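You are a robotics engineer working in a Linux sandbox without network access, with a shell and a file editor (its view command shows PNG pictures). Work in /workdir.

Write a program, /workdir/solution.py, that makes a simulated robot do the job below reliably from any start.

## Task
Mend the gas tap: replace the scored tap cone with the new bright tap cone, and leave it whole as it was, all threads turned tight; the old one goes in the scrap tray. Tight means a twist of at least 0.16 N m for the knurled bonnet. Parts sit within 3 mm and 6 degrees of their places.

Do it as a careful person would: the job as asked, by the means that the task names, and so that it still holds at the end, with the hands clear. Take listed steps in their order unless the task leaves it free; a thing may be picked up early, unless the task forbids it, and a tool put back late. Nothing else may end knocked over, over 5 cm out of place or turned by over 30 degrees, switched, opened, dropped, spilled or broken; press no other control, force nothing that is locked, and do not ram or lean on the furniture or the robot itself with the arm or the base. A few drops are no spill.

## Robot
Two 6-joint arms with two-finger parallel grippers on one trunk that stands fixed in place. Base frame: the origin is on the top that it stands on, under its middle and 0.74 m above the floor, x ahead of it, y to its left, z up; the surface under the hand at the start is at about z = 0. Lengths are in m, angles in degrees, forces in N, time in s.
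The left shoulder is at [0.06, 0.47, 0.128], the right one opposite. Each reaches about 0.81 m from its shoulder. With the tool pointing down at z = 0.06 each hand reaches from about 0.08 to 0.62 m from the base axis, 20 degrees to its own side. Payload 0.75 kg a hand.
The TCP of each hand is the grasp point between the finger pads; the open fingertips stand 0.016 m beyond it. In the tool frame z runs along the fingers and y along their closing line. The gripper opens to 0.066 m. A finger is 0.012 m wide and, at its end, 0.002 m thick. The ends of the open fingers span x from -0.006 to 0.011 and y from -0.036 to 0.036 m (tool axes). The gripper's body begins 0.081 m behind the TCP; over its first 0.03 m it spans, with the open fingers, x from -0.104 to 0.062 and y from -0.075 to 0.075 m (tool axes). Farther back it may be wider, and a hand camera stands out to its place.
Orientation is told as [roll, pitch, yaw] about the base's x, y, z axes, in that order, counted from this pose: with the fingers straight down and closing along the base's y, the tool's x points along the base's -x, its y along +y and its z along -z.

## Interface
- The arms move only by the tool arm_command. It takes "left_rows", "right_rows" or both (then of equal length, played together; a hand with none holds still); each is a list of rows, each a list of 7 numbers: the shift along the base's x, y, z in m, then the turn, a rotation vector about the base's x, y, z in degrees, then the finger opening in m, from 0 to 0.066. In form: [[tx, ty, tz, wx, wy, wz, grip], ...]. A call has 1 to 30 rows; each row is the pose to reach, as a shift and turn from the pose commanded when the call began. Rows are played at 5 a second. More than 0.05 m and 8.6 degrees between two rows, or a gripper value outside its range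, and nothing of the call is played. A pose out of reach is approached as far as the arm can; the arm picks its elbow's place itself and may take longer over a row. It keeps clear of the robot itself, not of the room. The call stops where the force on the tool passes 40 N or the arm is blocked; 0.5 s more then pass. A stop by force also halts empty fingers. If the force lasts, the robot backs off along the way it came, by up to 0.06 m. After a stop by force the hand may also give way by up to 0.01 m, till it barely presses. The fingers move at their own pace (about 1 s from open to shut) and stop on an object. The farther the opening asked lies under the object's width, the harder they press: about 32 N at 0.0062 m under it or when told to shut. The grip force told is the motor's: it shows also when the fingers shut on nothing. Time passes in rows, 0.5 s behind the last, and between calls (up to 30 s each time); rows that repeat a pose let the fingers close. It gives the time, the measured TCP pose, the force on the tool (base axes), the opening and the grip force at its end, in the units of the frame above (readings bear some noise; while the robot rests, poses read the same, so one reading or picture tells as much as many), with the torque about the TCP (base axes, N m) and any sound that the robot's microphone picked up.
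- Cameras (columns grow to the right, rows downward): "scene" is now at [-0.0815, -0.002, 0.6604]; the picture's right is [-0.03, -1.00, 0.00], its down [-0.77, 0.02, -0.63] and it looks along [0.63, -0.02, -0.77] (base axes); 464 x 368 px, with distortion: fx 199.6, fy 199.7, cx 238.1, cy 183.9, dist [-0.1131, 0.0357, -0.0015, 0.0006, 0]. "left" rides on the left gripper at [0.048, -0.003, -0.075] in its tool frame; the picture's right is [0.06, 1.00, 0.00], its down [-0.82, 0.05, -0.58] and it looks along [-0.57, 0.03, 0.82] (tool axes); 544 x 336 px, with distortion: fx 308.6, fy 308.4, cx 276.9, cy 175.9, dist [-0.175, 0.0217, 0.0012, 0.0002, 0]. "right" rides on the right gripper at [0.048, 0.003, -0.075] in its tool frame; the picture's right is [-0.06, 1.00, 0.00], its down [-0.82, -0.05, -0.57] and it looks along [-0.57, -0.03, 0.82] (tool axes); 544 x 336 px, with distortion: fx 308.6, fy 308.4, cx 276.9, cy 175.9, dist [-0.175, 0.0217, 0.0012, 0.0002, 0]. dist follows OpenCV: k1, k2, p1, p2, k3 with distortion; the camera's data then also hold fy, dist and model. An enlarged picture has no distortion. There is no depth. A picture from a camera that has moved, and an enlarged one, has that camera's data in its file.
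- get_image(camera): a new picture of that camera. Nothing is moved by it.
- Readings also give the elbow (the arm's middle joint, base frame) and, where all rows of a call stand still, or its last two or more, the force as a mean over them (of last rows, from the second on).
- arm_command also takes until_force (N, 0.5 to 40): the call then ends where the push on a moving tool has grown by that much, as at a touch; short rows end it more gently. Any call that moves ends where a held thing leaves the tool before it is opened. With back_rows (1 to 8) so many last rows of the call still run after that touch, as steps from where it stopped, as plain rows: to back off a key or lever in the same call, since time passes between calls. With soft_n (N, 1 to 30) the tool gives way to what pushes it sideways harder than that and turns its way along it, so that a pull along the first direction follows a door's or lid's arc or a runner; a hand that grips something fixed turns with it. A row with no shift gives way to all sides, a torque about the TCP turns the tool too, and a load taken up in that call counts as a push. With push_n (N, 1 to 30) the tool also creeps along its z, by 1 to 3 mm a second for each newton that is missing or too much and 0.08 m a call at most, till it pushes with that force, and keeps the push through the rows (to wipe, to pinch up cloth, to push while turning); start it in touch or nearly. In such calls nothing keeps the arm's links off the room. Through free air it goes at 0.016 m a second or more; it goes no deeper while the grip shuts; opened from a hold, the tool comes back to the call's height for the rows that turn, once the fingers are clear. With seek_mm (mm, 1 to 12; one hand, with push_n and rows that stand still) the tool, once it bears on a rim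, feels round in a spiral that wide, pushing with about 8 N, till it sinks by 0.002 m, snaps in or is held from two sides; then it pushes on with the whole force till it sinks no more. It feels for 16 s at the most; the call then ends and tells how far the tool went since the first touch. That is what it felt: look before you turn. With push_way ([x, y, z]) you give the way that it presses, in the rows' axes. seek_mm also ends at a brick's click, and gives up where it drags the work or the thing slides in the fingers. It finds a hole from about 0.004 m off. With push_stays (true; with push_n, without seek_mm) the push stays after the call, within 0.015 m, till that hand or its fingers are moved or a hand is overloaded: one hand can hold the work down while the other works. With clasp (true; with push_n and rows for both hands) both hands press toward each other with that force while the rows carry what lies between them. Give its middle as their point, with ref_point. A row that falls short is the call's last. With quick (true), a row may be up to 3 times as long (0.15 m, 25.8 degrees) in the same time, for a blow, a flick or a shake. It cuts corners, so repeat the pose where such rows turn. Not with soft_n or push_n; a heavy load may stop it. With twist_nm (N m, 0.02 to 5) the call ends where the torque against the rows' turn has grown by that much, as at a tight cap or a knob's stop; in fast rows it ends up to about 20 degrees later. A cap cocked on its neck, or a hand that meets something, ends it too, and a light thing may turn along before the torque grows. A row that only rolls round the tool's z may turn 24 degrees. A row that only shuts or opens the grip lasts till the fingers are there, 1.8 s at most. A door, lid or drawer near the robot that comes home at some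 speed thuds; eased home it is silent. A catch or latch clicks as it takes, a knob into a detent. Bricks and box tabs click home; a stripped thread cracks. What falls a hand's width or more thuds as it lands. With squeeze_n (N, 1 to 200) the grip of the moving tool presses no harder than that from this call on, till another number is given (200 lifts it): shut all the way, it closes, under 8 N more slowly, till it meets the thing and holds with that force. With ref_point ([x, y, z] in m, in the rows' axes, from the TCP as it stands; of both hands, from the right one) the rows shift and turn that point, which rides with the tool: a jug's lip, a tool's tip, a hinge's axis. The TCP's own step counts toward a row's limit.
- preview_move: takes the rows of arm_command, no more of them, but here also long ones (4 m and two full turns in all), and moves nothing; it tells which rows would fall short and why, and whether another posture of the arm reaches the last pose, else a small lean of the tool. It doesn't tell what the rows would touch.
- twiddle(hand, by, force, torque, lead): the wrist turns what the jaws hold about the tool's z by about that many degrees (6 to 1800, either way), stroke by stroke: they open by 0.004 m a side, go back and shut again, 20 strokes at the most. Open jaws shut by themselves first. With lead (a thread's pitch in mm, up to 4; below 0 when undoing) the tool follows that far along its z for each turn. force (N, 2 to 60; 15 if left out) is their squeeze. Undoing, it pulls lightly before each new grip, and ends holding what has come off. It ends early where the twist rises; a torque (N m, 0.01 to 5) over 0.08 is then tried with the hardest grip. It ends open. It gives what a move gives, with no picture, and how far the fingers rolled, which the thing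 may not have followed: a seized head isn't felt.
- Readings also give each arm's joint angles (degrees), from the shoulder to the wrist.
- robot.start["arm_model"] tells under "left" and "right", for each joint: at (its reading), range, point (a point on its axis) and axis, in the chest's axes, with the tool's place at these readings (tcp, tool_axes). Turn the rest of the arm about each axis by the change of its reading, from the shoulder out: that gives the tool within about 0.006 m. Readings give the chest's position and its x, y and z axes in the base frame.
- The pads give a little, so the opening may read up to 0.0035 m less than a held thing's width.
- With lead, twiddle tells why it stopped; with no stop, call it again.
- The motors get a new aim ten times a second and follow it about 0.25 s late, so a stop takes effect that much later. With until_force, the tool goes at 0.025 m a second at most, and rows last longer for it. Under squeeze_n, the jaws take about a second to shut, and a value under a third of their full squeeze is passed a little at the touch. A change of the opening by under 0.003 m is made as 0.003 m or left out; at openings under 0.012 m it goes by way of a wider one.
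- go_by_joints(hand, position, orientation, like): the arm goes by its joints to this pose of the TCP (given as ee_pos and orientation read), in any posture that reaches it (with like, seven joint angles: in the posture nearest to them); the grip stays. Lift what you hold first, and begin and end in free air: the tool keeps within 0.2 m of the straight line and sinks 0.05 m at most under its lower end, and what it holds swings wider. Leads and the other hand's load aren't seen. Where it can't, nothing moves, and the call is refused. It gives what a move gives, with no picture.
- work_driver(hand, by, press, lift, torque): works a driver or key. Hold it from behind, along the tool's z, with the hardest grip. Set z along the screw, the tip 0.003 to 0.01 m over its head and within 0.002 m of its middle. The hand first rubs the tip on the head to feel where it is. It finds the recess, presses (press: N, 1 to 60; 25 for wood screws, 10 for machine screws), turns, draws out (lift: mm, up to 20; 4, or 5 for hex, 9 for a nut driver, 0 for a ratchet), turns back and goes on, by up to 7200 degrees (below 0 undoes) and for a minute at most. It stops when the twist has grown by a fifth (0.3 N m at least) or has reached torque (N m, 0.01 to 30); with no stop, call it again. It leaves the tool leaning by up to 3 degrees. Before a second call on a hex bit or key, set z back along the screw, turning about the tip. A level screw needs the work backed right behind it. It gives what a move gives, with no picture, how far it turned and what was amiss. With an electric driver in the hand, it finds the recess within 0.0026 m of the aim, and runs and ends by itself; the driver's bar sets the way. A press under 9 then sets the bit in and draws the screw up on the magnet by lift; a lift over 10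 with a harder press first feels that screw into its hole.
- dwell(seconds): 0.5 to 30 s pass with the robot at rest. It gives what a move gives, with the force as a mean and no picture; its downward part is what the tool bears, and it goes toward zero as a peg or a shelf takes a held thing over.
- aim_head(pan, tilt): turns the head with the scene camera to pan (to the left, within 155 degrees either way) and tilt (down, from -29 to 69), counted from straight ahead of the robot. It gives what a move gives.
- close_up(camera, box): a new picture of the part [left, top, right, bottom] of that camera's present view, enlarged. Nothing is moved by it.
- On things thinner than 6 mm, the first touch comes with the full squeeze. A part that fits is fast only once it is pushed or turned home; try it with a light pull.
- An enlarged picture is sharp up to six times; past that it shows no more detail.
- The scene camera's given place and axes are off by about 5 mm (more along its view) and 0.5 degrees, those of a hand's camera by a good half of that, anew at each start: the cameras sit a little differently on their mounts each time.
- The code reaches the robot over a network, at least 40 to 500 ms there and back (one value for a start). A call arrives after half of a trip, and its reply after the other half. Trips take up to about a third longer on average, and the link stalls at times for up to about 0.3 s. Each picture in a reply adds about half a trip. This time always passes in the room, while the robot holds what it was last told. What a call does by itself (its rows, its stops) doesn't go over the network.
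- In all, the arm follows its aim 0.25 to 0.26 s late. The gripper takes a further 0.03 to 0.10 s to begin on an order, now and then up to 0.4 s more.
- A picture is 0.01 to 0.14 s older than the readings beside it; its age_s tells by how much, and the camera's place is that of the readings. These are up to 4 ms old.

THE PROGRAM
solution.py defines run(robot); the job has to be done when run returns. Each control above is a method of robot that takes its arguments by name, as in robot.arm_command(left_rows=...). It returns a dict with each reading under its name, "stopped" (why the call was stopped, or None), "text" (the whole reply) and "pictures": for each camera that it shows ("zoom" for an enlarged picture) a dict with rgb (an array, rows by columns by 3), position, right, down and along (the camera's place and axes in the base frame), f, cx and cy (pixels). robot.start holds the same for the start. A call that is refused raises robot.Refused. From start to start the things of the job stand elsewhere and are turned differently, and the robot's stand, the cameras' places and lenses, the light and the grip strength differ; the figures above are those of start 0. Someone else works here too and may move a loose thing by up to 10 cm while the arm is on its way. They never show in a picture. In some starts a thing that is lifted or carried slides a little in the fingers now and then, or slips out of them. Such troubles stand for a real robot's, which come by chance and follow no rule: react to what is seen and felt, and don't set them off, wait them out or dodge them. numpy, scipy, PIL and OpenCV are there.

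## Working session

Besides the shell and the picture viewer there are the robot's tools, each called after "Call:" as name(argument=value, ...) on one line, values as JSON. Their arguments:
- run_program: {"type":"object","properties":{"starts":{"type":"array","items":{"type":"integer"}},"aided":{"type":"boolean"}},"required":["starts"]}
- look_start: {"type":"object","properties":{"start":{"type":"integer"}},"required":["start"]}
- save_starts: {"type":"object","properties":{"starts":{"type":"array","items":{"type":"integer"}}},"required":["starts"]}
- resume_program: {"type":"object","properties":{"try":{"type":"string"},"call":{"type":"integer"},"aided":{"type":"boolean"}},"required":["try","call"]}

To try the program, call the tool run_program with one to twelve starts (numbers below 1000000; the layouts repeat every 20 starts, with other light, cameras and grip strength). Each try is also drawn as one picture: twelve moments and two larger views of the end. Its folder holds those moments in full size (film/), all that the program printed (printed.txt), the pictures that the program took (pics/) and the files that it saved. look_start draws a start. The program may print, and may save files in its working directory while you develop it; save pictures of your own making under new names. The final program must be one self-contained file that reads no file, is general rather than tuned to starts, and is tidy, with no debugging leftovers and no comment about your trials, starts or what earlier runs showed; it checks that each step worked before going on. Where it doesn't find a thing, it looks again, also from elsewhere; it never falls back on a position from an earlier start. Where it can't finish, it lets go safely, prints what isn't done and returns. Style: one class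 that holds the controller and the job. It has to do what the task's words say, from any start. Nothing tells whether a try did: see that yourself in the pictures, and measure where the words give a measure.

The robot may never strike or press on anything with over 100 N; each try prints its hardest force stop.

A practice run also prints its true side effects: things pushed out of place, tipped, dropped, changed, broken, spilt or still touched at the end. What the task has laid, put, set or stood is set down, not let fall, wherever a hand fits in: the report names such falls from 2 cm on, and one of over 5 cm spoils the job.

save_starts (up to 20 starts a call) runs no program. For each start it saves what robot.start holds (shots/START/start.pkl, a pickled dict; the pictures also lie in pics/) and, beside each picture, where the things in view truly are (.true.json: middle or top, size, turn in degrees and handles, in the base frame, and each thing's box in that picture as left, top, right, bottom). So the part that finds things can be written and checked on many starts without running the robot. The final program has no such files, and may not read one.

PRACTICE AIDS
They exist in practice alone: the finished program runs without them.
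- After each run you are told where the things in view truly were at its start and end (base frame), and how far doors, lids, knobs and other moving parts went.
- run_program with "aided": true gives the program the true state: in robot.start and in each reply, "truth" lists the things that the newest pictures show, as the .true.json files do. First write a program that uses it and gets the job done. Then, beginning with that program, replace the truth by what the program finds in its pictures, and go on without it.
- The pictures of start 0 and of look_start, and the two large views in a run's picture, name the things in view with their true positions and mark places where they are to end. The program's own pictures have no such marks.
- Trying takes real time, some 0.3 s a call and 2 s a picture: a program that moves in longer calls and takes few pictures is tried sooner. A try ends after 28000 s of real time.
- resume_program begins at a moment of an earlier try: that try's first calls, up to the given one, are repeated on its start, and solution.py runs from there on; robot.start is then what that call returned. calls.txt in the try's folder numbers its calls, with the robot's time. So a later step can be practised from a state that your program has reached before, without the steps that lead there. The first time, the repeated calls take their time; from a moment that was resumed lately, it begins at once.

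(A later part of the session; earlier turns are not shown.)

```bash
cd /workdir && ls && wc -l src/* dev/*.py && cat mk.sh && cat src/00_head.py src/10_geom.py
```

```text
__pycache__
dev
last.sh
mk.sh
mont.py
old
pics
runs
shots
solution.py
src
start0
tab.py
    80 src/00_head.py
   363 src/10_geom.py
   237 src/20_arm.py
   202 src/30_sight.py
   267 src/40_job.py
    52 dev/L.py
    19 dev/aims.py
    23 dev/e1.py
    20 dev/e10.py
    16 dev/e11.py
    19 dev/e12.py
    35 dev/e13.py
    27 dev/e13b.py
    36 dev/e14.py
    11 dev/e15.py
    20 dev/e2.py
    23 dev/e3.py
    11 dev/e4.py
    27 dev/e5.py
    34 dev/e6.py
    24 dev/e7.py
    14 dev/e8.py
    27 dev/e9.py
    37 dev/errfit.py
    49 dev/fing.py
   129 dev/fit0.py
    20 dev/geo.py
     3 dev/idplot.py
    15 dev/idtab.py
    20 dev/kin.py
    13 dev/lay.py
    46 dev/lib0.py
    36 dev/lib1.py
    13 dev/plot15.py
    16 dev/prof.py
   102 dev/rec.py
     9 dev/showid.py
     5 dev/state.py
    14 dev/vv.py
     3 dev/x1.py
     5 dev/x2.py
    16 dev/x3.py
  2138 total
#!/bin/bash
cd /workdir; cat src/*.py dev/rec.py "$@" > solution.py; python3 -m py_compile solution.py
"""Mend a gas tap: strip it, change the cone and build it up again."""
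import math
from types import SimpleNamespace

import cv2
import numpy as np
from scipy.spatial.transform import Rotation

MM = 1e-3
DEGREE = math.pi / 180
UP = np.array([0.0, 0.0, 1.0])
FLAT = np.array([1.0, 1.0, 0.0])

# ---- the robot

TOOL_DOWN = np.diag([-1.0, 1.0, -1.0])
JOINTS = [0, 1, 3, 4, 5, 6]
OPEN = 0.066
PINCH = np.array([2.0, 0.0, 8.0]) * MM  # where a part lies on the pads, in the tool frame
LEANS = np.array([0, 12, 18, 24, 30, 36]) * DEGREE
STRAIGHTEST_ELBOW = 13 * DEGREE

# How far each joint rests from its aim: its sag under weight, and its play through friction.
JOINT_LAG = np.radians([(0, 0.04), (-1.1, 1.1), (-0.25, 0.3), (0, 0), (0, 0.03), (0, 0)])
JOINT_LAG_SPREAD = np.radians([(0.15, 0.01), (0.5, 0.25), (0.4, 0.03), (0.15, 0), (0.3, 0), (0.15, 0)])
# The least step that is asked of each joint, onward and against its last way.
JOINT_GRAIN = np.radians([0.03, 0.05, 0.05, 0.05, 0.06, 0.2])
JOINT_GRAIN_BACK = np.radians([0.03, 0.15, 0.15, 0.05, 0.06, 0.2])

# Spread of an arm's unknown errors: joint zeros, camera shift, camera turn, place of its foot.
ARM_SPREAD = np.r_[np.radians([1.5, 1.0, 1.0, 3.0, 3.0, 3.0]), [3 * MM, 2.5 * MM, 4 * MM],
                   np.radians([0.3] * 3), [8 * MM] * 2]
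# What these leave unexplained in a single view: shift and turn of the tool.
VIEW_SPREAD = np.r_[[0.3 * MM] * 3, np.radians([0.05] * 3)]

# ---- colours

# Colour mixes that grow outward across an edge; ANY takes a change of any kind.
ANY = (0.0, 0.0, 0.0)
BRIGHTER = (0.5, 0.5, 0.5)
GREENER = (-1.0, 2.0, -1.0)

# Ranges of red against green, of blue against green, and of brightness against the mat's.
TINTS = dict(
    mat=((-0.7, -0.14), (-0.4, 0.01), (0.2, 3)),
    red=((0.16, 1), (-0.4, 0.5), (0.15, 9)),
    blue=((-0.8, 0.05), (0.13, 1), (0.15, 9)),
    slate=((-0.14, 0.1), (-0.1, 0.13), (0.15, 1.2)),
    paper=((-0.08, 0.08), (-0.1, 0.08), (0.8, 9)),
    steel=((-0.15, 0.08), (-0.1, 0.13), (0.4, 9)),
    brass=((-0.12, 0.25), (-0.7, 0.0), (0.9, 9)),
    brown=((-0.08, 0.3), (-0.5, -0.05), (0.2, 1.2)))

# ---- the things

TABLE = np.array([0.33, 0.0, 0.0])  # the middle of what the arms reach
PLATE = np.array([50.0, 75.0, 8.0]) * MM  # half length, half width, thickness
NECK_TOP = 0.067
TRAY = np.array([80.0, 65.0, 35.0]) * MM  # half length, half width, height
TRAY_FLOOR = 0.006
LEAFLET_SLOPE = 25 * DEGREE
THREAD_LENGTH = 4.5 * MM
STROKE = 160 * DEGREE  # the wrist rolls this far either way
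TIGHT = 0.25  # N m

# The round parts, in mm: profile and sharp rims as (radius, height), the bore in the top,
# the height at which the pads take them and that of their foot on the tap.
CONE = dict(profile=[(7.5, 0), (10.7, 26), (5.4, 26), (5.4, 46.5), (4.4, 48)], rims=[(10.7, 26), (4.4, 48)],
            bore=0, pinch=41, seat=44)
PARTS = {
    "knob": dict(profile=[(18, 0), (18, 19), (15, 22)], rims=[(18, 0), (18, 19), (15, 22)],
                 bore=0, pinch=13, seat=116, tint="red", shiny=False),
    "bonnet": dict(profile=[(20, 0), (20, 39)], rims=[(20, 0), (20, 39), (4.7, 39)],
                   bore=4.7, pinch=20, seat=60, tint="steel", shiny=True),
    "spindle": dict(profile=[(11, 0), (11, 12), (4, 12), (4, 44), (3.2, 46)], rims=[(11, 0), (11, 12), (3.2, 46)],
                    bore=0, pinch=29, seat=83, tint="brass", shiny=True),
    "spring": dict(profile=[(8.4, 0), (8.4, 10.5)], rims=[(8.4, 0), (8.4, 10.5)],
                   bore=7, pinch=11, seat=70, tint="steel", shiny=False),
    "old cone": dict(CONE, tint="brown", shiny=False),
    "new cone": dict(CONE, tint="brass", shiny=True)}


# -------------------------------------------------------------------- geometry

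def turn(vector):
    """Rotation matrix of a rotation vector in radians."""
    return cv2.Rodrigues(np.asarray(vector, float))[0]


def turn_vector(matrix):
    return Rotation.from_matrix(matrix).as_rotvec()


def unit(vector):
    vector = np.asarray(vector, float)
    return vector / np.maximum(np.linalg.norm(vector, axis=-1, keepdims=True), 1e-12)


def apart(first, second):
    """Distance over the table."""
    return np.linalg.norm((np.asarray(first) - second)[..., :2], axis=-1)


def grid(*spans, step):
    axes = [np.arange(-round(span / step), round(span / step) + 1) * step for span in spans]
    return np.stack(np.meshgrid(*axes, indexing="ij"), -1).reshape(-1, len(spans))


def circle(count):
    angles = np.arange(count) * 2 * math.pi / count
    return np.c_[np.cos(angles), np.sin(angles), np.zeros(count)]


def frame_of(half, count):
    """Points along the outline of a level rectangle with these half sides."""
    outward = circle(count)
    return outward / np.abs(outward).max(1, keepdims=True) * np.r_[half[:2], 0]


def within(frame, pose):
    """A pose (origin, axes) as it is seen from another."""
    return frame[1].T @ (pose[0] - frame[0]), frame[1].T @ pose[1]


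def composed(frame, pose):
    return frame[0] + frame[1] @ pose[0], frame[1] @ pose[1]


def tool_axes(yaw, lean=0.0):
    """Fingers down, the camera looking along yaw, the fingertips leaning that way."""
    return turn(UP * yaw) @ turn([0.0, -lean, 0.0]) @ TOOL_DOWN


def hand_points(gap):
    """Points on the hull of the gripper, in the tool frame."""
    corners = MM * np.array([(-4, 2, 16), (11, 2, 16), (-19, 0, -32), (22, 0, -32), (0, 30, -25), (0, 46, -45)])
    finger = np.concatenate([corners, (corners[2:] + corners[0]) / 2]) + (0, gap / 2, 0)
    body = grid(0.08, 0.08, 0, step=0.02) * (1.04, 0.94, 0) + (-0.021, 0, -0.081)
    camera = np.array([(0.07, side, -0.062) for side in (-0.02, 0.02)])
    return np.concatenate([finger, finger * (1, -1, 1), body, body - 0.04 * UP, camera])


def box_distance(points, centre, axes, half):
    beyond = np.abs((points - centre) @ axes) - half
    return np.linalg.norm(np.maximum(beyond, 0), axis=-1) + np.minimum(beyond.max(-1), 0)


def behind_box(eye, points, low, high):
    way = points - eye
    way = np.where(np.abs(way) < 1e-9, 1e-9, way)
    a, b = (np.asarray(low) - eye) / way, (np.asarray(high) - eye) / way
    enter, leave = np.minimum(a, b).max(1), np.maximum(a, b).min(1)
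    return (enter < leave) & (enter < 0.995) & (leave > 0)


# -------------------------------------------------------------------- pictures

def make_view(picture):
    left, _, right = np.linalg.svd(np.column_stack([picture[k] for k in ("right", "down", "along")]))
    image = cv2.GaussianBlur(np.asarray(picture["rgb"], np.float32), (0, 0), 0.8)
    return SimpleNamespace(
        pose=(np.array(picture["position"], float), left @ right),
        focal=np.array([picture["f"], picture.get("fy", picture["f"])], float),
        centre=np.array([picture["cx"], picture["cy"]], float),
        dist=np.array(picture.get("dist", np.zeros(5)), float),
        image=image, size=np.array(image.shape[1::-1]), clear=np.ones(image.shape[:2], np.float32), tints={})


def project(view, points, pose=None):
    origin, axes = pose or view.pose
    local = (np.asarray(points) - origin) @ axes
    depth = np.maximum(local[..., 2], 1e-3)
    x, y = local[..., 0] / depth, local[..., 1] / depth
    k1, k2, p1, p2, k3 = view.dist
    r2 = np.minimum(x * x + y * y, 2.5)
    gain = 1 + r2 * (k1 + r2 * (k2 + r2 * k3))
    bent = np.stack([x * gain + 2 * p1 * x * y + p2 * (r2 + 2 * x * x),
                     y * gain + p1 * (r2 + 2 * y * y) + 2 * p2 * x * y], -1)
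    return view.centre + view.focal * bent


def box_around(view, points, pose):
    """The part of the picture that holds these points, for an enlargement."""
    pixels = project(view, points, pose)
    low = np.clip(pixels.min(0), 0, view.size - 60)
    high = np.clip(pixels.max(0), low + 60, view.size)
    return [int(value) for value in (*low, *high)]


def sample(image, pixels):
    flat = np.float32(pixels).reshape(-1, 2).clip(-9, 9999)
    rows = np.resize(flat, (len(flat) // 1000 + 1, 1000, 2))
    values = cv2.remap(image, rows, None, cv2.INTER_LINEAR, borderMode=cv2.BORDER_CONSTANT)
    return values.reshape((-1,) + image.shape[2:])[:len(flat)].reshape(pixels.shape[:-1] + image.shape[2:])


def shows(view, pixels):
    """Whether these pixels lie in the picture and are not covered by the fingers."""
    return (sample(view.clear, pixels) > 0.5) & ((pixels >= 3) & (pixels <= view.size - 4)).all(-1)


def cover_fingers(view, gap):
    corners = MM * np.array([(10, -1.5, 17), (-3, -1.5, 17), (10, 3.5, 17), (-19, 2, -32), (24, 2, -40),
                             (22, 20, -30), (-19, 30, -32), (22, 45, -45)]) + (0, gap / 2, 0)
    for side in (-1, 1):
        hull = cv2.convexHull(np.int32(project(view, corners * (1, side, 1), view.in_tool)))
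        cv2.fillConvexPoly(view.clear, hull, 0)


def tinted(view, tint):
    """The mask of the uncovered pixels that have this tint."""
    if tint not in view.tints:
        red, green, blue = np.moveaxis(view.image, 2, 0) + 3
        light = (red + green + blue) / 3
        mat = green > 1.35 * red
        light /= np.median(light[mat]) if mat.mean() > 0.02 else 115
        mask = view.clear.copy()
        for value, (low, high) in zip(((red - green) / (red + green), (blue - green) / (blue + green), light), TINTS[tint]):
            mask *= (value >= low) & (value <= high)
        view.tints[tint] = mask
    return view.tints[tint]


def share_of(view, tint, points):
    """The share of the points [..., n, 3] in sight that have this tint."""
    pixels = project(view, points)
    seen = sample(view.clear, pixels).sum(-1)
    return sample(tinted(view, tint), pixels).sum(-1) / np.maximum(seen, 0.5 * points.shape[-2])


def match(view, marks, places, yaws=(0.0,)):
    """The best (score, place, yaw) for a pattern of (tint, points) marks."""
    best = 0.0, places[0], yaws[0]
    for yaw in yaws:
        scores = np.prod([share_of(view, tint, places[:, None] + points @ turn(UP * yaw).T) for tint, points in marks], 0)
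        if scores.max() > best[0]:
            best = scores.max(), places[scores >= 0.995 * scores.max()].mean(0), yaw
    return best


# -------------------------------------------------------------------- edges
# An edge model is an array [n, 4, 3]: point, tangent, outward direction and colour mix.

def edge_points(points, tangents, outward, colour):
    return np.stack(np.broadcast_arrays(points, tangents, np.asarray(outward, float), np.asarray(colour, float)), 1)


def edge_line(start, end, outward, colour, count):
    start, end = np.asarray(start, float), np.asarray(end, float)
    share = (np.arange(count)[:, None] + 0.5) / count
    return edge_points(start + share * (end - start), unit(end - start), outward, colour)


def edge_circle(centre, radius, colour, count):
    outward = circle(count)
    return edge_points(np.asarray(centre) + radius * outward, np.cross(UP, outward), outward, colour)


def edge_normals(view, edges, pose):
    pixels = project(view, edges[:, 0], pose)
    along = unit(project(view, edges[:, 0] + 1e-4 * edges[:, 1], pose) - pixels)
    normals = np.c_[-along[:, 1], along[:, 0]]
    outward = project(view, edges[:, 0] + 1e-4 * edges[:, 2], pose) - pixels
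    return pixels, normals * np.where((outward * normals).sum(1) < 0, -1, 1)[:, None]


def edge_strength(step, colours):
    """How well colour steps [..., n, 3] agree with the colour mixes [n, 3] of their edges."""
    return np.where(colours.any(-1), (step * colours).sum(-1), np.linalg.norm(step, axis=-1))


def find_edges(view, pixels, normals, colours, reach):
    """Offsets along the normals to the best edge within reach, and whether there is one."""
    offsets = np.arange(-reach - 1.5, reach + 1.6, 0.5)
    profile = sample(view.image, np.clip(pixels + offsets[:, None, None] * normals, 0, view.size - 1))
    strength = edge_strength(profile[2:] - profile[:-2], colours)
    offsets, middle = offsets[2:-2], strength[1:-1]
    peaks = np.where((middle >= strength[:-2]) & (middle >= strength[2:]), np.maximum(middle, 0), 0)
    best = np.argmax(np.sqrt(peaks) * np.exp(-0.5 * (offsets / reach) ** 2)[:, None], 0)
    column = np.arange(len(pixels))
    before, peak, after = (strength[best + k, column] for k in range(3))
    fine = 0.25 * (before - after) / np.minimum(before - 2 * peak + after, -1e-6)
    return offsets[best] + np.clip(fine, -0.5, 0.5), peaks[best, column] > 2.5


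def align(view, edges_at, pose_at, start, information, reaches):
    """Fit a model's edges to a picture.

    For a parameter vector, pose_at gives the camera's pose in the model's frame; edges_at gives
    the edges that show from an eye in that frame. start and information are the prior.
    """
    state = np.array(start, float)
    for reach in reaches:
        pose = pose_at(state)
        edges = edges_at(pose[0])
        edges = edges[shows(view, project(view, edges[:, 0], pose))]
        if len(edges) < 8:
            return SimpleNamespace(state=state, information=information, support=0.0, count=0)
        pixels, normals = edge_normals(view, edges, pose)
        offsets, found = find_edges(view, pixels, normals, edges[:, 3], reach)
        slopes = np.column_stack([((project(view, edges[:, 0], pose_at(state + step)) - pixels) * normals).sum(1)
                                  for step in 1e-5 * np.eye(len(state))]) / 1e-5
        change = np.zeros(len(state))
        for width in (reach, reach / 2, reach / 3, reach / 4, reach / 4):
            misses = offsets - slopes @ change
            weights = found / (1 + (misses / width) ** 2) ** 2 / max(1.0, reach / 2) ** 2
            total = information + slopes.T @ (weights[:, None] * slopes)
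            change = np.linalg.solve(total, slopes.T @ (weights * offsets) + information @ (start - state))
        state = state + change
    good = found & (np.abs(offsets - slopes @ change) < 1.0)
    return SimpleNamespace(state=state, information=total, support=good.mean(), count=int(good.sum()),
                           pose=pose_at(state), edges=edges, good=good)


def edge_scores(view, edges, pose, shifts, width):
    """For each shift of the model, how much of it lies on edges."""
    _, normals = edge_normals(view, edges, pose)
    pixels = project(view, edges[None, :, 0] + shifts[:, None], pose)
    step = sample(view.image, pixels + width * normals) - sample(view.image, pixels - width * normals)
    return (np.tanh(edge_strength(step, edges[:, 3]) / 40) * shows(view, pixels)).mean(1)


# -------------------------------------------------------------------- models of the things

def finger_edges():
    """Outline of the open fingers in the tool frame."""
    edges = []
    for side in (-1, 1):
        mirror = MM * np.array([1, side, 1])
        edges += [edge_line(mirror * (7.0, 32.6, 16), mirror * (0.1, 32.6, 16), UP, BRIGHTER, 8),
                  edge_line(mirror * (-1.35, 32.6, 16), mirror * (-16.8, 36.5, -31.6), (-1, 0, 0), BRIGHTER, 14),
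                  edge_line(mirror * (8.43, 34.6, 16), mirror * (14.76, 46.0, -13.4), (1, 0, 1), BRIGHTER, 14)]
    return np.concatenate(edges)


def plate_edges(eye, stack_top):
    """The edges of the tap's plate that show from this place, in the tap's frame."""
    edges = []
    for outward in circle(4):
        middle, side = outward * PLATE, np.cross(UP, outward) * PLATE
        middle[2] = 0.0 if (eye - middle) @ outward > 0 else PLATE[2]
        edges.append(edge_line(middle - side, middle + side, outward, GREENER, round(np.linalg.norm(side) / (2 * MM))))
    for x, y in ((1, 1), (1, -1), (-1, 1), (-1, -1)):
        edges.append(edge_circle((41 * MM * x, 66 * MM * y, PLATE[2] + 0.8 * MM), 4.5 * MM, BRIGHTER, 10))
    edges = np.concatenate(edges)
    bodies = (((-0.022, -0.022, 0.03), (0.022, 0.022, stack_top + 0.003)),
              ((-0.05, -0.03, 0.009), (0.05, 0.03, 0.042)), ((-0.015, -0.064, 0.009), (0.015, 0.064, 0.042)))
    return edges[~np.any([behind_box(eye, edges[:, 0], *body) for body in bodies], 0)]


def plate_marks():
    """The tap's grey plate on the mat, with the blue jaws of its clamp."""
    jaws = np.concatenate([grid(0, 0.02, 0, step=0.005) + (0.03 * side, 0, 0.028) for side in (-1, 1)])
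    return [("slate", frame_of(PLATE - 0.005, 40) + PLATE * UP), ("mat", frame_of(PLATE + 0.008, 40)), ("blue", jaws)]


def tray_marks():
    rim = frame_of(TRAY - 0.005, 32)
    return [("red", np.concatenate([rim, rim + TRAY * UP])), ("mat", frame_of(TRAY + 0.022, 32) + TRAY * UP / 2)]


def leaflet_marks():
    """The leaflet's foot, running along y."""
    line = grid(0, 0.2, 0, step=0.02)
    return [("paper", line + (0.015, 0, 0)), ("mat", line - (0.015, 0, 0))]


def make_part(name, profile, rims, bore, pinch, seat, tint, shiny):
    profile = np.array(profile) * MM
    return SimpleNamespace(
        name=name, profile=profile, rims=np.array(rims) * MM, bore=bore * MM, pinch=pinch * MM, seat=seat * MM,
        tint=tint, shiny=shiny, height=profile[-1, 1], radius=profile[:, 0].max(),
        width=2 * np.interp(pinch * MM, profile[:, 1], profile[:, 0]),
        at="table" if name == "new cone" else "tap", place=None, axes=np.eye(3))


def behind_part(part, eye, points):
    """Whether the part hides these points from the eye, all in the part's frame."""
    steps = points[:, None] + unit(eye - points)[:, None] * np.arange(1, 60, 1.5)[:, None] * MM
    heights = part.profile[:, 1] + 1e-7 * np.arange(len(part.profile))
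    radius = np.interp(steps[..., 2], heights, part.profile[:, 0], left=0, right=0)
    return (np.hypot(steps[..., 0], steps[..., 1]) < radius - 0.15 * MM).any(1)


def part_edges(part, eye):
    """The rims and the outline of a part that show from this place, in the part's frame."""
    edges = [edge_circle((0, 0, height), radius, ANY, 12 + round(radius / (0.5 * MM))) for radius, height in part.rims]
    toward = unit(eye * FLAT)
    for (low_radius, low), (high_radius, high) in zip(part.profile, part.profile[1:]):
        if high - low < 5 * MM:
            continue
        slope = (high_radius - low_radius) / (high - low)
        cosine = (low_radius + slope * (eye[2] - low)) / max(np.linalg.norm(eye[:2]), 1e-6)
        if abs(cosine) < 0.95:
            for side in (-1, 1):
                outward = cosine * toward + side * math.sqrt(1 - cosine ** 2) * np.cross(UP, toward)
                edges.append(edge_line(low_radius * outward + low * UP, high_radius * outward + high * UP,
                                       outward, ANY, round((high - low) / (2.5 * MM))))
    edges = np.concatenate(edges)
    return edges[~behind_part(part, eye, edges[:, 0])]


def part_marks(part, axes, eye):
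    """A part's own colour and the mat around it, for an eye at this offset from its foot."""
    eye, outward = axes.T @ eye, circle(12)
    corners = np.concatenate([[(0, 0)], part.profile, [(part.bore, part.height)]])
    points, normals = [], []
    for start, end in zip(corners, corners[1:]):
        count, way = math.ceil(np.linalg.norm(end - start) / (4 * MM)), unit(end - start)
        for radius, height in start + (np.arange(count)[:, None] + 0.5) / count * (end - start):
            points.append(radius * outward + height * UP)
            normals.append(way[1] * outward - way[0] * UP)
    points, normals = np.concatenate(points), np.concatenate(normals)
    sight = unit(eye - points)
    facing = (sight * normals).sum(1)
    mirrors_mat = (2 * facing[:, None] * normals - sight) @ axes[2] < 0.2
    points = points[(facing > 0.3) & ~behind_part(part, eye, points) & ~(part.shiny & mirrors_mat)]
    edges = part_edges(part, eye)
    sight = unit(eye - edges[:, 0])
    across = unit(np.cross(sight, edges[:, 1]))
    around = edges[:, 0] + 3.5 * MM * across * np.sign((across * edges[:, 2]).sum(1))[:, None]
    around = around[~behind_part(part, eye, around - 0.03 * unit(eye - around))]
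    return [(part.tint, points @ axes.T), ("mat", around @ axes.T)]


def fit_part(view, part, place, axes, spread):
    """Refine a part's place by its edges."""
    return align(view, lambda eye: part_edges(part, eye), lambda state: within((state, axes), view.pose),
                 place, np.diag(np.asarray(spread) ** -2.0), (10, 6, 4, 3, 2))


def spot_part(view, part, centre, reach):
    """The places within reach at which the part may stand, as (score, place), the likeliest first."""
    tile, found = grid(0.021, 0.021, 0, step=0.003), []
    for middle in centre * FLAT + grid(reach, reach, 0, step=0.042):
        if (np.abs(project(view, middle) / view.size - 0.5) < 0.7).all():
            found.append(match(view, part_marks(part, np.eye(3), view.pose[0] - middle), middle + tile)[:2])
    places = []
    for score, place in sorted(found, key=lambda entry: -entry[0])[:6]:
        if score > 0.15 and all(apart(place, other) > 0.015 for _, other in places):
            fit = fit_part(view, part, place, np.eye(3), (3 * MM, 3 * MM, 0.5 * MM))
            places.append((score * fit.support, fit.state))
    return sorted(places, key=lambda entry: -entry[0])
```

```bash
cd /workdir && cat src/20_arm.py src/30_sight.py
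```

```text
class TapRepair:
    """The controller of both arms and the job."""

    def __init__(self, robot):
        self.robot = robot
        self.reading = robot.start
        self.heard = ""
        self.arms = [self.make_arm(side) for side in ("left", "right")]
        self.parts = {name: make_part(name, **shape) for name, shape in PARTS.items()}
        self.head = make_view(robot.start["pictures"]["scene"])
        self.main = self.tap = self.tray = self.leaflet = self.free = None

    # ---------------------------------------------------------------- kinematics

    def make_arm(self, side):
        model = self.robot.start["arm_model"][side]
        chest = np.array(self.reading["chest position"])
        chest_axes = np.array(self.reading["chest axes"]).T

        def rows(key):
            return np.array([model[key][k] for k in JOINTS], float)

        arm = SimpleNamespace(
            side=side, zero=np.radians(rows("at")), limits=np.radians(rows("range")),
            points=chest + rows("point") @ chest_axes.T, axes=unit(rows("axis") @ chest_axes.T),
            tcp=chest + chest_axes @ model["tcp"],
            tool=Rotation.from_matrix(chest_axes @ np.array(model["tool_axes"]).T).as_matrix(),
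            errors=np.zeros(len(ARM_SPREAD)), certainty=np.diag(ARM_SPREAD ** -2.0), calibrated=False,
            aim=None, way=np.zeros(6), lag=JOINT_LAG.copy(), lag_spread=JOINT_LAG_SPREAD[:, :, None] ** 2 * np.eye(2),
            lens=make_view(self.robot.start["pictures"][side]), grip=OPEN, held=None, parked=False)
        pose = self.read_pose(arm)
        arm.shoulder, arm.sense = arm.points[1], -np.sign(arm.axes[5] @ arm.tool[:, 2])
        arm.mount = within(pose, arm.lens.pose)
        arm.yaw, arm.lean = math.atan2(-pose[1][1, 0], -pose[1][0, 0]), 0.0
        return arm

    def forward(self, arm, joints):
        """Place, axes and Jacobian of the tool at these joint angles."""
        rotation, shift, axes, points = np.eye(3), np.zeros(3), [], []
        for axis, point, angle in zip(arm.axes, arm.points, joints - arm.zero):
            axes.append(rotation @ axis)
            points.append(rotation @ point + shift)
            step = turn(axis * angle)
            shift = shift + rotation @ (point - step @ point)
            rotation = rotation @ step
        place = rotation @ arm.tcp + shift
        return place, rotation @ arm.tool, np.vstack([np.cross(axes, place - points).T, np.transpose(axes)])

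    def inverse(self, arm, place, axes, joints):
        """Joint angles for a tool pose, near the given ones, and by how much they miss it."""
        for _ in range(40):
            now, now_axes, jacobian = self.forward(arm, joints)
            miss = np.r_[place - now, turn_vector(axes @ now_axes.T)]
            if np.abs(miss).max() < 1e-6:
                break
            step = np.linalg.solve(jacobian.T @ jacobian + 1e-6 * np.eye(6), jacobian.T @ miss)
            joints = np.clip(joints + step * min(1.0, 0.3 / np.abs(step).max()), *arm.limits.T)
        return joints, np.linalg.norm(miss)

    def elbow_bend(self, arm, place, axes):
        """How far the elbow is from straight at this pose of the tool; 0 where it is out of reach."""
        upper, fore, hand = np.linalg.norm(np.diff([*arm.points[[1, 2, 4]], arm.tcp], axis=0), axis=1)
        span = np.linalg.norm(place - np.r_[arm.errors[12:], 0.0] - hand * axes[:, 2] - arm.shoulder)
        return math.acos(np.clip((span ** 2 - upper ** 2 - fore ** 2) / (2 * upper * fore), -1, 1))

    def bearing(self, arm, place):
        """The yaw at which the wrist is not rolled."""
        return math.atan2(place[1] - arm.shoulder[1], place[0] - arm.shoulder[0])

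    def read_pose(self, arm):
        axes = Rotation.from_euler("xyz", self.reading[arm.side + "_orientation"], degrees=True).as_matrix()
        return np.array(self.reading[arm.side + "_ee_pos"]), axes @ TOOL_DOWN

    def joints(self, arm):
        """The joint readings, sharpened by the reading of the pose."""
        told = np.radians(np.array(self.reading[arm.side + "_joint angles"])[JOINTS])
        return self.inverse(arm, *self.read_pose(arm), told)[0]

    def true_pose(self, arm, joints=None, errors=None):
        errors = arm.errors if errors is None else errors
        place, axes, _ = self.forward(arm, (self.joints(arm) if joints is None else joints) + errors[:6])
        return place + np.r_[errors[12:], 0.0], axes

    def tcp(self, arm):
        return self.true_pose(arm)[0]

    def joints_for(self, arm, place, axes, near):
        joints, miss = self.inverse(arm, place - np.r_[arm.errors[12:], 0.0], axes, near + arm.errors[:6])
        return joints - arm.errors[:6], miss

    # ---------------------------------------------------------------- moving

    def call(self, control, **arguments):
        reply = getattr(self.robot, control)(**arguments)
        self.heard += str(reply.get("heard") or "")
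        if "left_ee_pos" in reply:
            self.reading = reply
        return reply

    def force(self, arm):
        return np.array(self.reading[arm.side + "_wrist_force"])

    def gap(self, arm):
        return self.reading[arm.side + "_finger_gap"]

    def take_aim(self, arm):
        """Command the pose that is read, so that the commanded pose is known."""
        arm.aim, arm.way = self.joints(arm), np.zeros(6)
        self.call("go_by_joints", hand=arm.side, position=self.reading[arm.side + "_ee_pos"],
                  orientation=self.reading[arm.side + "_orientation"], like=self.reading[arm.side + "_joint angles"])

    def play_aims(self, arm, aims, **options):
        """Play these joint aims as rows, splitting steps that are too long for one."""
        steps = []
        for before, aim in zip([arm.aim] + aims, aims):
            shift, swing = within(self.forward(arm, before), self.forward(arm, aim))
            longest = 21 if np.array_equal(before[:5], aim[:5]) else 8
            count = 1 + int(max(np.linalg.norm(shift) / 0.045, np.linalg.norm(turn_vector(swing)) / DEGREE / longest))
            steps += [before + (aim - before) * (k + 1) / count for k in range(count)]
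        for first in range(0, len(steps), 30):
            place, axes, _ = self.forward(arm, arm.aim)
            rows = []
            for arm.aim in steps[first:first + 30]:
                row, row_axes, _ = self.forward(arm, arm.aim)
                rows.append(np.r_[row - place, turn_vector(row_axes @ axes.T) / DEGREE, arm.grip].tolist())
            stopped = self.call("arm_command", **{arm.side + "_rows": rows}, **options)["stopped"]
            if stopped or "push_n" in options:
                self.take_aim(arm)
            if stopped:
                return stopped
        return None

    def follow(self, arm, poses):
        """Go through true tool poses, aiming ahead of each joint by what friction holds it back."""
        joints, aim, moved, aims = self.joints(arm), arm.aim, np.zeros(6, bool), []
        for place, axes in poses:
            goal, miss = self.joints_for(arm, place, axes, joints)
            if miss > 5 * MM:
                raise RuntimeError(f"a place is out of the {arm.side} arm's reach")
            way = np.sign(goal - joints)
            moves = np.abs(goal - joints) > np.where(way == -arm.way, JOINT_GRAIN_BACK, JOINT_GRAIN)
            arm.way, moved = np.where(moves, way, arm.way), moved | moves
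            joints = np.where(moves, goal, joints)
            aim = np.where(moves, goal + arm.lag[:, 0] + way * arm.lag[:, 1], aim)
            aims.append(aim)
        stopped = self.play_aims(arm, aims)
        if not stopped:
            self.learn_lag(arm, moved)
        return stopped

    def learn_lag(self, arm, moved):
        """Filter each moved joint's sag and play from how far it stayed behind its aim."""
        lags = arm.aim - self.joints(arm)
        for joint in np.flatnonzero(moved):
            slope = np.array([1.0, arm.way[joint]])
            spread = arm.lag_spread[joint] + np.diag(np.radians([0.13, 0.01 * (joint == 1)]) ** 2)
            gain = spread @ slope / (slope @ spread @ slope + np.radians(0.15) ** 2)
            arm.lag[joint] += gain * np.clip(lags[joint] - slope @ arm.lag[joint], -0.012, 0.012)
            arm.lag_spread[joint] = spread - np.outer(gain, slope @ spread)
        arm.lag = np.clip(arm.lag, JOINT_LAG - 3 * JOINT_LAG_SPREAD, JOINT_LAG + 3 * JOINT_LAG_SPREAD)

    def move(self, arm, *stations):
        """Go in straight lines through these (place, yaw, lean) stations."""
        now, poses = np.r_[self.tcp(arm), arm.yaw, arm.lean], []
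        for station in stations:
            goal = np.r_[station]
            count = 1 + int(max(np.linalg.norm((goal - now)[:3]) / 0.02, np.linalg.norm((goal - now)[3:]) / 0.1))
            poses += [(step[:3], tool_axes(*step[3:])) for step in np.linspace(now, goal, count + 1)[1:]]
            now = goal
        arm.yaw, arm.lean, arm.parked = *now[3:], False
        return self.follow(arm, poses)

    def slide(self, arm, place, step=5 * MM, most=14):
        """Go straight up or down to a place in short steps, steering out what friction leaves."""
        way = np.sign(place[2] - self.tcp(arm)[2])
        for _ in range(60):
            height = self.tcp(arm)[2]
            left = way * (place[2] - height)
            if left < 1.2 * MM:
                return None
            stride = min(step, max(left / 2, min(left, 2.5 * MM)))
            stopped = self.move(arm, (np.r_[place[:2], height + way * stride], arm.yaw, arm.lean))
            if stopped or way * self.force(arm)[2] < -most:
                return stopped or "blocked"
        return "blocked"

    def relax(self, arm):
        """Aim into the middle of the friction's play, so that the tool stays where it is."""
        arm.way = np.zeros(6)
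        return self.play_aims(arm, [self.joints(arm) + arm.lag[:, 0]])

    def press(self, arm, force, rows=5):
        return self.play_aims(arm, [arm.aim] * rows, push_n=force, push_way=[0, 0, -1])

    def wrist(self, arm):
        """The aim of the last joint; seen from above, counterclockwise is positive."""
        return arm.sense * arm.aim[5]

    def roll(self, arm, angle, step=20 * DEGREE, **options):
        """Turn the last joint alone to this angle, by less than half a turn in a call."""
        for left in range(1 + int(abs(angle - self.wrist(arm)) / (165 * DEGREE)), 0, -1):
            before, change = self.joints(arm)[5], np.eye(6)[5] * arm.sense * (angle - self.wrist(arm)) / left
            count = 1 + int(abs(change[5]) / step)
            stopped = self.play_aims(arm, [arm.aim + change * (k + 1) / count for k in range(count)], **options)
            arm.yaw += arm.sense * (self.joints(arm)[5] - before)
            if stopped:
                return stopped
        return None

    def set_grip(self, arm, opening, **options):
        arm.grip = min(opening, OPEN)
        return self.play_aims(arm, [arm.aim] * 2, **options)

    def travel_height(self, hanging=0.0):
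        """The height of the TCP at which the fingers, and what hangs this far below it, clear all."""
        return max(self.stack_top(), 0.055) + 0.014 + max(hanging, 0.022)

    def travel(self, arm, place, yaw, lean):
        """Go up, over and down to a pose, with the other arm out of the way."""
        for other in self.arms:
            if other is not arm:
                self.park(other)
        return self.move_over(arm, place, yaw, lean)

    def move_over(self, arm, place, yaw, lean):
        now = self.tcp(arm)
        height = self.travel_height(now[2] - self.held_pose(arm)[0][2] if arm.held else 0.0)
        return self.move(arm, (np.r_[now[:2], max(now[2], height)], arm.yaw, arm.lean),
                         (np.r_[place[:2], max(place[2], height)], yaw, lean), (place, yaw, lean))

    def park(self, arm):
        if not arm.parked:
            place = arm.shoulder * (1, 0.76, 0) + (0.16, 0, 0.26)
            self.move_over(arm, place, self.bearing(arm, place), 0.0)
            arm.parked = True

    # ---------------------------------------------------------------- hand cameras

    def camera_in_tool(self, arm, errors):
        origin, axes = arm.mount
        return origin + errors[6:9], turn(errors[9:12]) @ axes

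    def camera_pose(self, arm, joints, errors):
        return composed(self.true_pose(arm, joints, errors), self.camera_in_tool(arm, errors))

    def look(self, arm, around=None, radius=0.04):
        """A picture from the arm's camera with its true pose: the whole, or enlarged around a point."""
        joints = self.joints(arm)
        if around is None:
            view = make_view(self.call("get_image", camera=arm.side)["pictures"][arm.side])
        else:
            pose = self.camera_pose(arm, joints, arm.errors)
            box = box_around(arm.lens, around + radius * circle(8) @ pose[1].T, pose)
            view = make_view(self.call("close_up", camera=arm.side, box=box)["pictures"]["zoom"])
        view.joints = self.inverse(arm, *composed(view.pose, within(arm.mount, (np.zeros(3), np.eye(3)))), joints)[0]
        view.in_tool = self.camera_in_tool(arm, arm.errors)
        view.pose = self.camera_pose(arm, view.joints, arm.errors)
        cover_fingers(view, self.gap(arm))
        return view

    def viewpoint(self, target, yaw, lean, distance, aside):
        """A place of the TCP from which the hand's camera sees the target."""
        place = target + tool_axes(yaw, lean) @ (aside, 0, -distance)
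        return np.r_[place[:2], max(place[2], self.travel_height())]

    def calibrate_fingers(self, arm, view):
        """Learn from the open fingers where the camera sits on the hand."""
        view.clear[:] = 1
        edges, shifts = finger_edges(), grid(9 * MM, 7 * MM, 12 * MM, step=MM)
        errors = arm.errors.copy()
        errors[6:9] -= shifts[np.argmax(edge_scores(view, edges, view.in_tool, shifts, 3))]
        for reaches in ((4, 3), (2, 2)):
            fit = align(view, lambda eye: edges, lambda state: self.camera_in_tool(arm, state),
                        errors, arm.certainty, reaches)
            errors = fit.state
        if fit.support > 0.8:
            arm.errors, arm.certainty = fit.state, fit.information
        return fit.support > 0.8

    def calibrate_joints(self, arm, view, search):
        """Learn the arm's errors from a view of the tap's plate."""
        count, place = len(arm.errors), self.true_pose(arm, view.joints)[0]
        start = np.r_[arm.errors, np.zeros(6)]
        information = np.diag(np.r_[np.zeros(count), VIEW_SPREAD ** -2.0])
        information[:count, :count] = arm.certainty

        def pose_at(state):
            origin, axes = self.camera_pose(arm, view.joints, state[:count])
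            swing = turn(state[-3:])
            return within(self.tap, (place + swing @ (origin - place) + state[-6:-3], swing @ axes))

        if search:
            yaws = turn_vector(self.tap[1])[2] + np.radians(np.arange(-9, 10, 3))
            _, seen, yaw = match(view, plate_marks(), self.tap[0] + grid(0.05, 0.05, 0, step=0.0025), yaws)
            corners = frame_of(PLATE, 8)
            expected = project(view, corners, pose_at(start))
            misses = (project(view, seen + corners @ turn(UP * yaw).T) - expected).ravel()
            slopes = np.column_stack([(project(view, corners, pose_at(start + step)) - expected).ravel()
                                      for step in 1e-5 * np.eye(len(start))]) / 1e-5
            start = start + np.linalg.solve(information + slopes.T @ slopes / 25, slopes.T @ misses / 25)
        fit = align(view, lambda eye: plate_edges(eye, self.stack_top()), pose_at, start, information,
                    (8, 8, 6, 4, 3, 2, 2) if search else (6, 4, 3, 2, 2))
        if fit.support < 0.7 or fit.count < 40:
            return False
        arm.errors = fit.state[:count]
        arm.certainty = np.linalg.inv(np.linalg.inv(fit.information)[:count, :count])
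        return True

    def calibrate(self, arm, lean):
        """Learn where the hand truly is, from views of its fingers and of the tap's plate."""
        bearing, inward = self.bearing(arm, self.tap[0]), math.copysign(DEGREE, arm.shoulder[1])
        fingers_seen, views = False, 0
        arm.grip = OPEN
        for twist, distance, aside in ((0, 0.18, 0.09), (45, 0.17, 0.08), (-30, 0.17, 0.08), (15, 0.1, 0.08),
                                       (0, 0.15, 0.05), (25, 0.2, 0.1), (-15, 0.19, 0.11), (35, 0.14, 0.1)):
            yaw = bearing + twist * inward
            place = self.viewpoint(self.tap[0] + 0.03 * UP, yaw, lean, distance, aside)
            if self.elbow_bend(arm, place, tool_axes(yaw, lean)) < STRAIGHTEST_ELBOW:
                continue
            if not fingers_seen:
                over_mat = arm.shoulder * (1, 0.6, 0) + (0.14 + 0.02 * views, 0, 0.22)
                self.travel(arm, over_mat, yaw, 0.0)
                fingers_seen = self.calibrate_fingers(arm, self.look(arm))
            self.travel(arm, place, yaw, lean)
            views += self.calibrate_joints(arm, self.look(arm), search=views == 0)
            if fingers_seen and views >= 5:
                break
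        if not fingers_seen or views < 3:
            raise RuntimeError(f"the {arm.side} hand could not be set against the tap")
        arm.calibrated = True

    # ---------------------------------------------------------------- scene camera

    def scene_view(self, centre, reach):
        """An enlarged picture of the table around a point, with both arms out of the way."""
        for arm in self.arms:
            self.park(arm)
        box = box_around(self.head, centre + frame_of((reach, reach), 8), self.head.pose)
        return make_view(self.call("close_up", camera="scene", box=box)["pictures"]["zoom"])

    def aim_head(self, pan):
        self.call("aim_head", pan=pan, tilt=56)
        self.head = make_view(self.call("get_image", camera="scene")["pictures"]["scene"])

    def survey(self):
        """Find the tap, the leaflet and the tray, and see where the mat is free."""
        for pan in (0, 25, -25):
            self.aim_head(pan)
            view = self.scene_view(TABLE, 0.4)
            if self.find_tap(view):
                break
        else:
            raise RuntimeError("the tap was not found")
        score, place, yaw = match(view, leaflet_marks(), self.tap[0] + (0.22, 0, 0) + grid(0.16, 0.24, 0, step=0.008),
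                                  np.radians(np.arange(-36, 37, 3)))
        self.leaflet = (place, turn(UP * yaw)) if score > 0.3 else None
        self.find_tray(view)
        spots = TABLE + grid(0.25, 0.4, 0, step=0.01)
        disc = grid(0.05, 0.05, 0, step=0.005)
        self.free = spots[share_of(view, "mat", spots[:, None] + disc[apart(disc, 0) < 0.051]) > 0.99]
        self.main = min(self.arms, key=lambda arm: apart(arm.shoulder, self.tap[0]) - 0.05 * arm.shoulder[1])

    def find_tap(self, view):
        knob = self.parts["knob"]
        marks = plate_marks() + [("red", 0.01 * circle(6) + (knob.seat + knob.height) * UP)]
        _, place, yaw = match(view, marks, TABLE + grid(0.2, 0.3, 0, step=0.008), np.radians(np.arange(-90, 90, 15)))
        view = self.scene_view(place + 0.04 * UP, 0.13)
        score, place, yaw = match(view, marks, place + grid(0.016, 0.016, 0, step=0.002), yaw + np.radians(np.arange(-15, 16, 3)))

        def frame(state):
            return np.r_[state[:2], 0.0], turn(UP * state[2])

        fit = align(view, lambda eye: plate_edges(eye, self.stack_top()), lambda state: within(frame(state), view.pose),
                    np.r_[place[:2], yaw], np.diag([1e4, 1e4, 1e2]), (6, 4, 3, 2, 2))
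        if score < 0.25 or fit.support < 0.35:
            return False
        self.tap = frame(fit.state)
        for part in self.parts.values():
            if part.at == "tap":
                part.place = self.tap[0] + part.seat * UP
        return True

    def find_tray(self, view):
        _, place, yaw = match(view, tray_marks(), TABLE + grid(0.3, 0.48, 0, step=0.012), np.radians(np.arange(0, 180, 15)))
        score, place, yaw = match(view, tray_marks(), place + grid(0.012, 0.012, 0, step=0.003),
                                  yaw + np.radians(np.arange(-12, 13, 3)))
        self.tray = (place, turn(UP * yaw)) if score > 0.4 else None
        return self.tray is not None

    # ---------------------------------------------------------------- finding parts

    def is_other_part(self, part, place):
        return any(other is not part and other.at != "hand" and other.place is not None
                   and apart(other.place, place) < 0.015 for other in self.parts.values())

    def search(self, part):
        """Look for a part with the scene camera: around where it was, then all over the table."""
        near = [] if part.place is None else [part.place]
        for centres in (near, [TABLE + (x, y, 0) for x in (-0.12, 0.12) for y in (-0.26, 0, 0.26)]):
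            found = [entry for centre in centres for entry in spot_part(self.scene_view(centre, 0.16), part, centre, 0.13)
                     if entry[0] > 0.25 and not self.is_other_part(part, entry[1])]
            if found:
                part.place = max(found, key=lambda entry: entry[0])[1] * FLAT
                return True
        part.place = None
        return False

    def sight(self, arm, part):
        """Look for a part on the table with the hand's camera."""
        for score, place in spot_part(self.look(arm), part, part.place, 0.12):
            if score > 0.3 and not self.is_other_part(part, place):
                part.place = place
                return True
        return False

    def measure(self, arm, part):
        """Check in a close view that a part is at its place, and sharpen that."""
        view = self.look(arm, part.place + part.axes[:, 2] * part.height / 2)
        fit = fit_part(view, part, part.place, part.axes, (2 * MM, 2 * MM, MM))
        if fit.support > 0.55:
            part.place = fit.state
        return fit.support > 0.55

    def held_pose(self, arm):
        return composed(self.true_pose(arm), arm.held.in_tool)

    def holds(self, arm, part):
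        return arm.grip == 0 and abs(self.gap(arm) + 1.2 * MM - part.width) < 2.5 * MM

    def check_hold(self, arm):
        """See how the held part lies in the fingers."""
        part = arm.held
        if not self.holds(arm, part):
            return False
        place, axes = self.held_pose(arm)
        view = self.look(arm, place + axes[:, 2] * part.height / 2)
        return True
```

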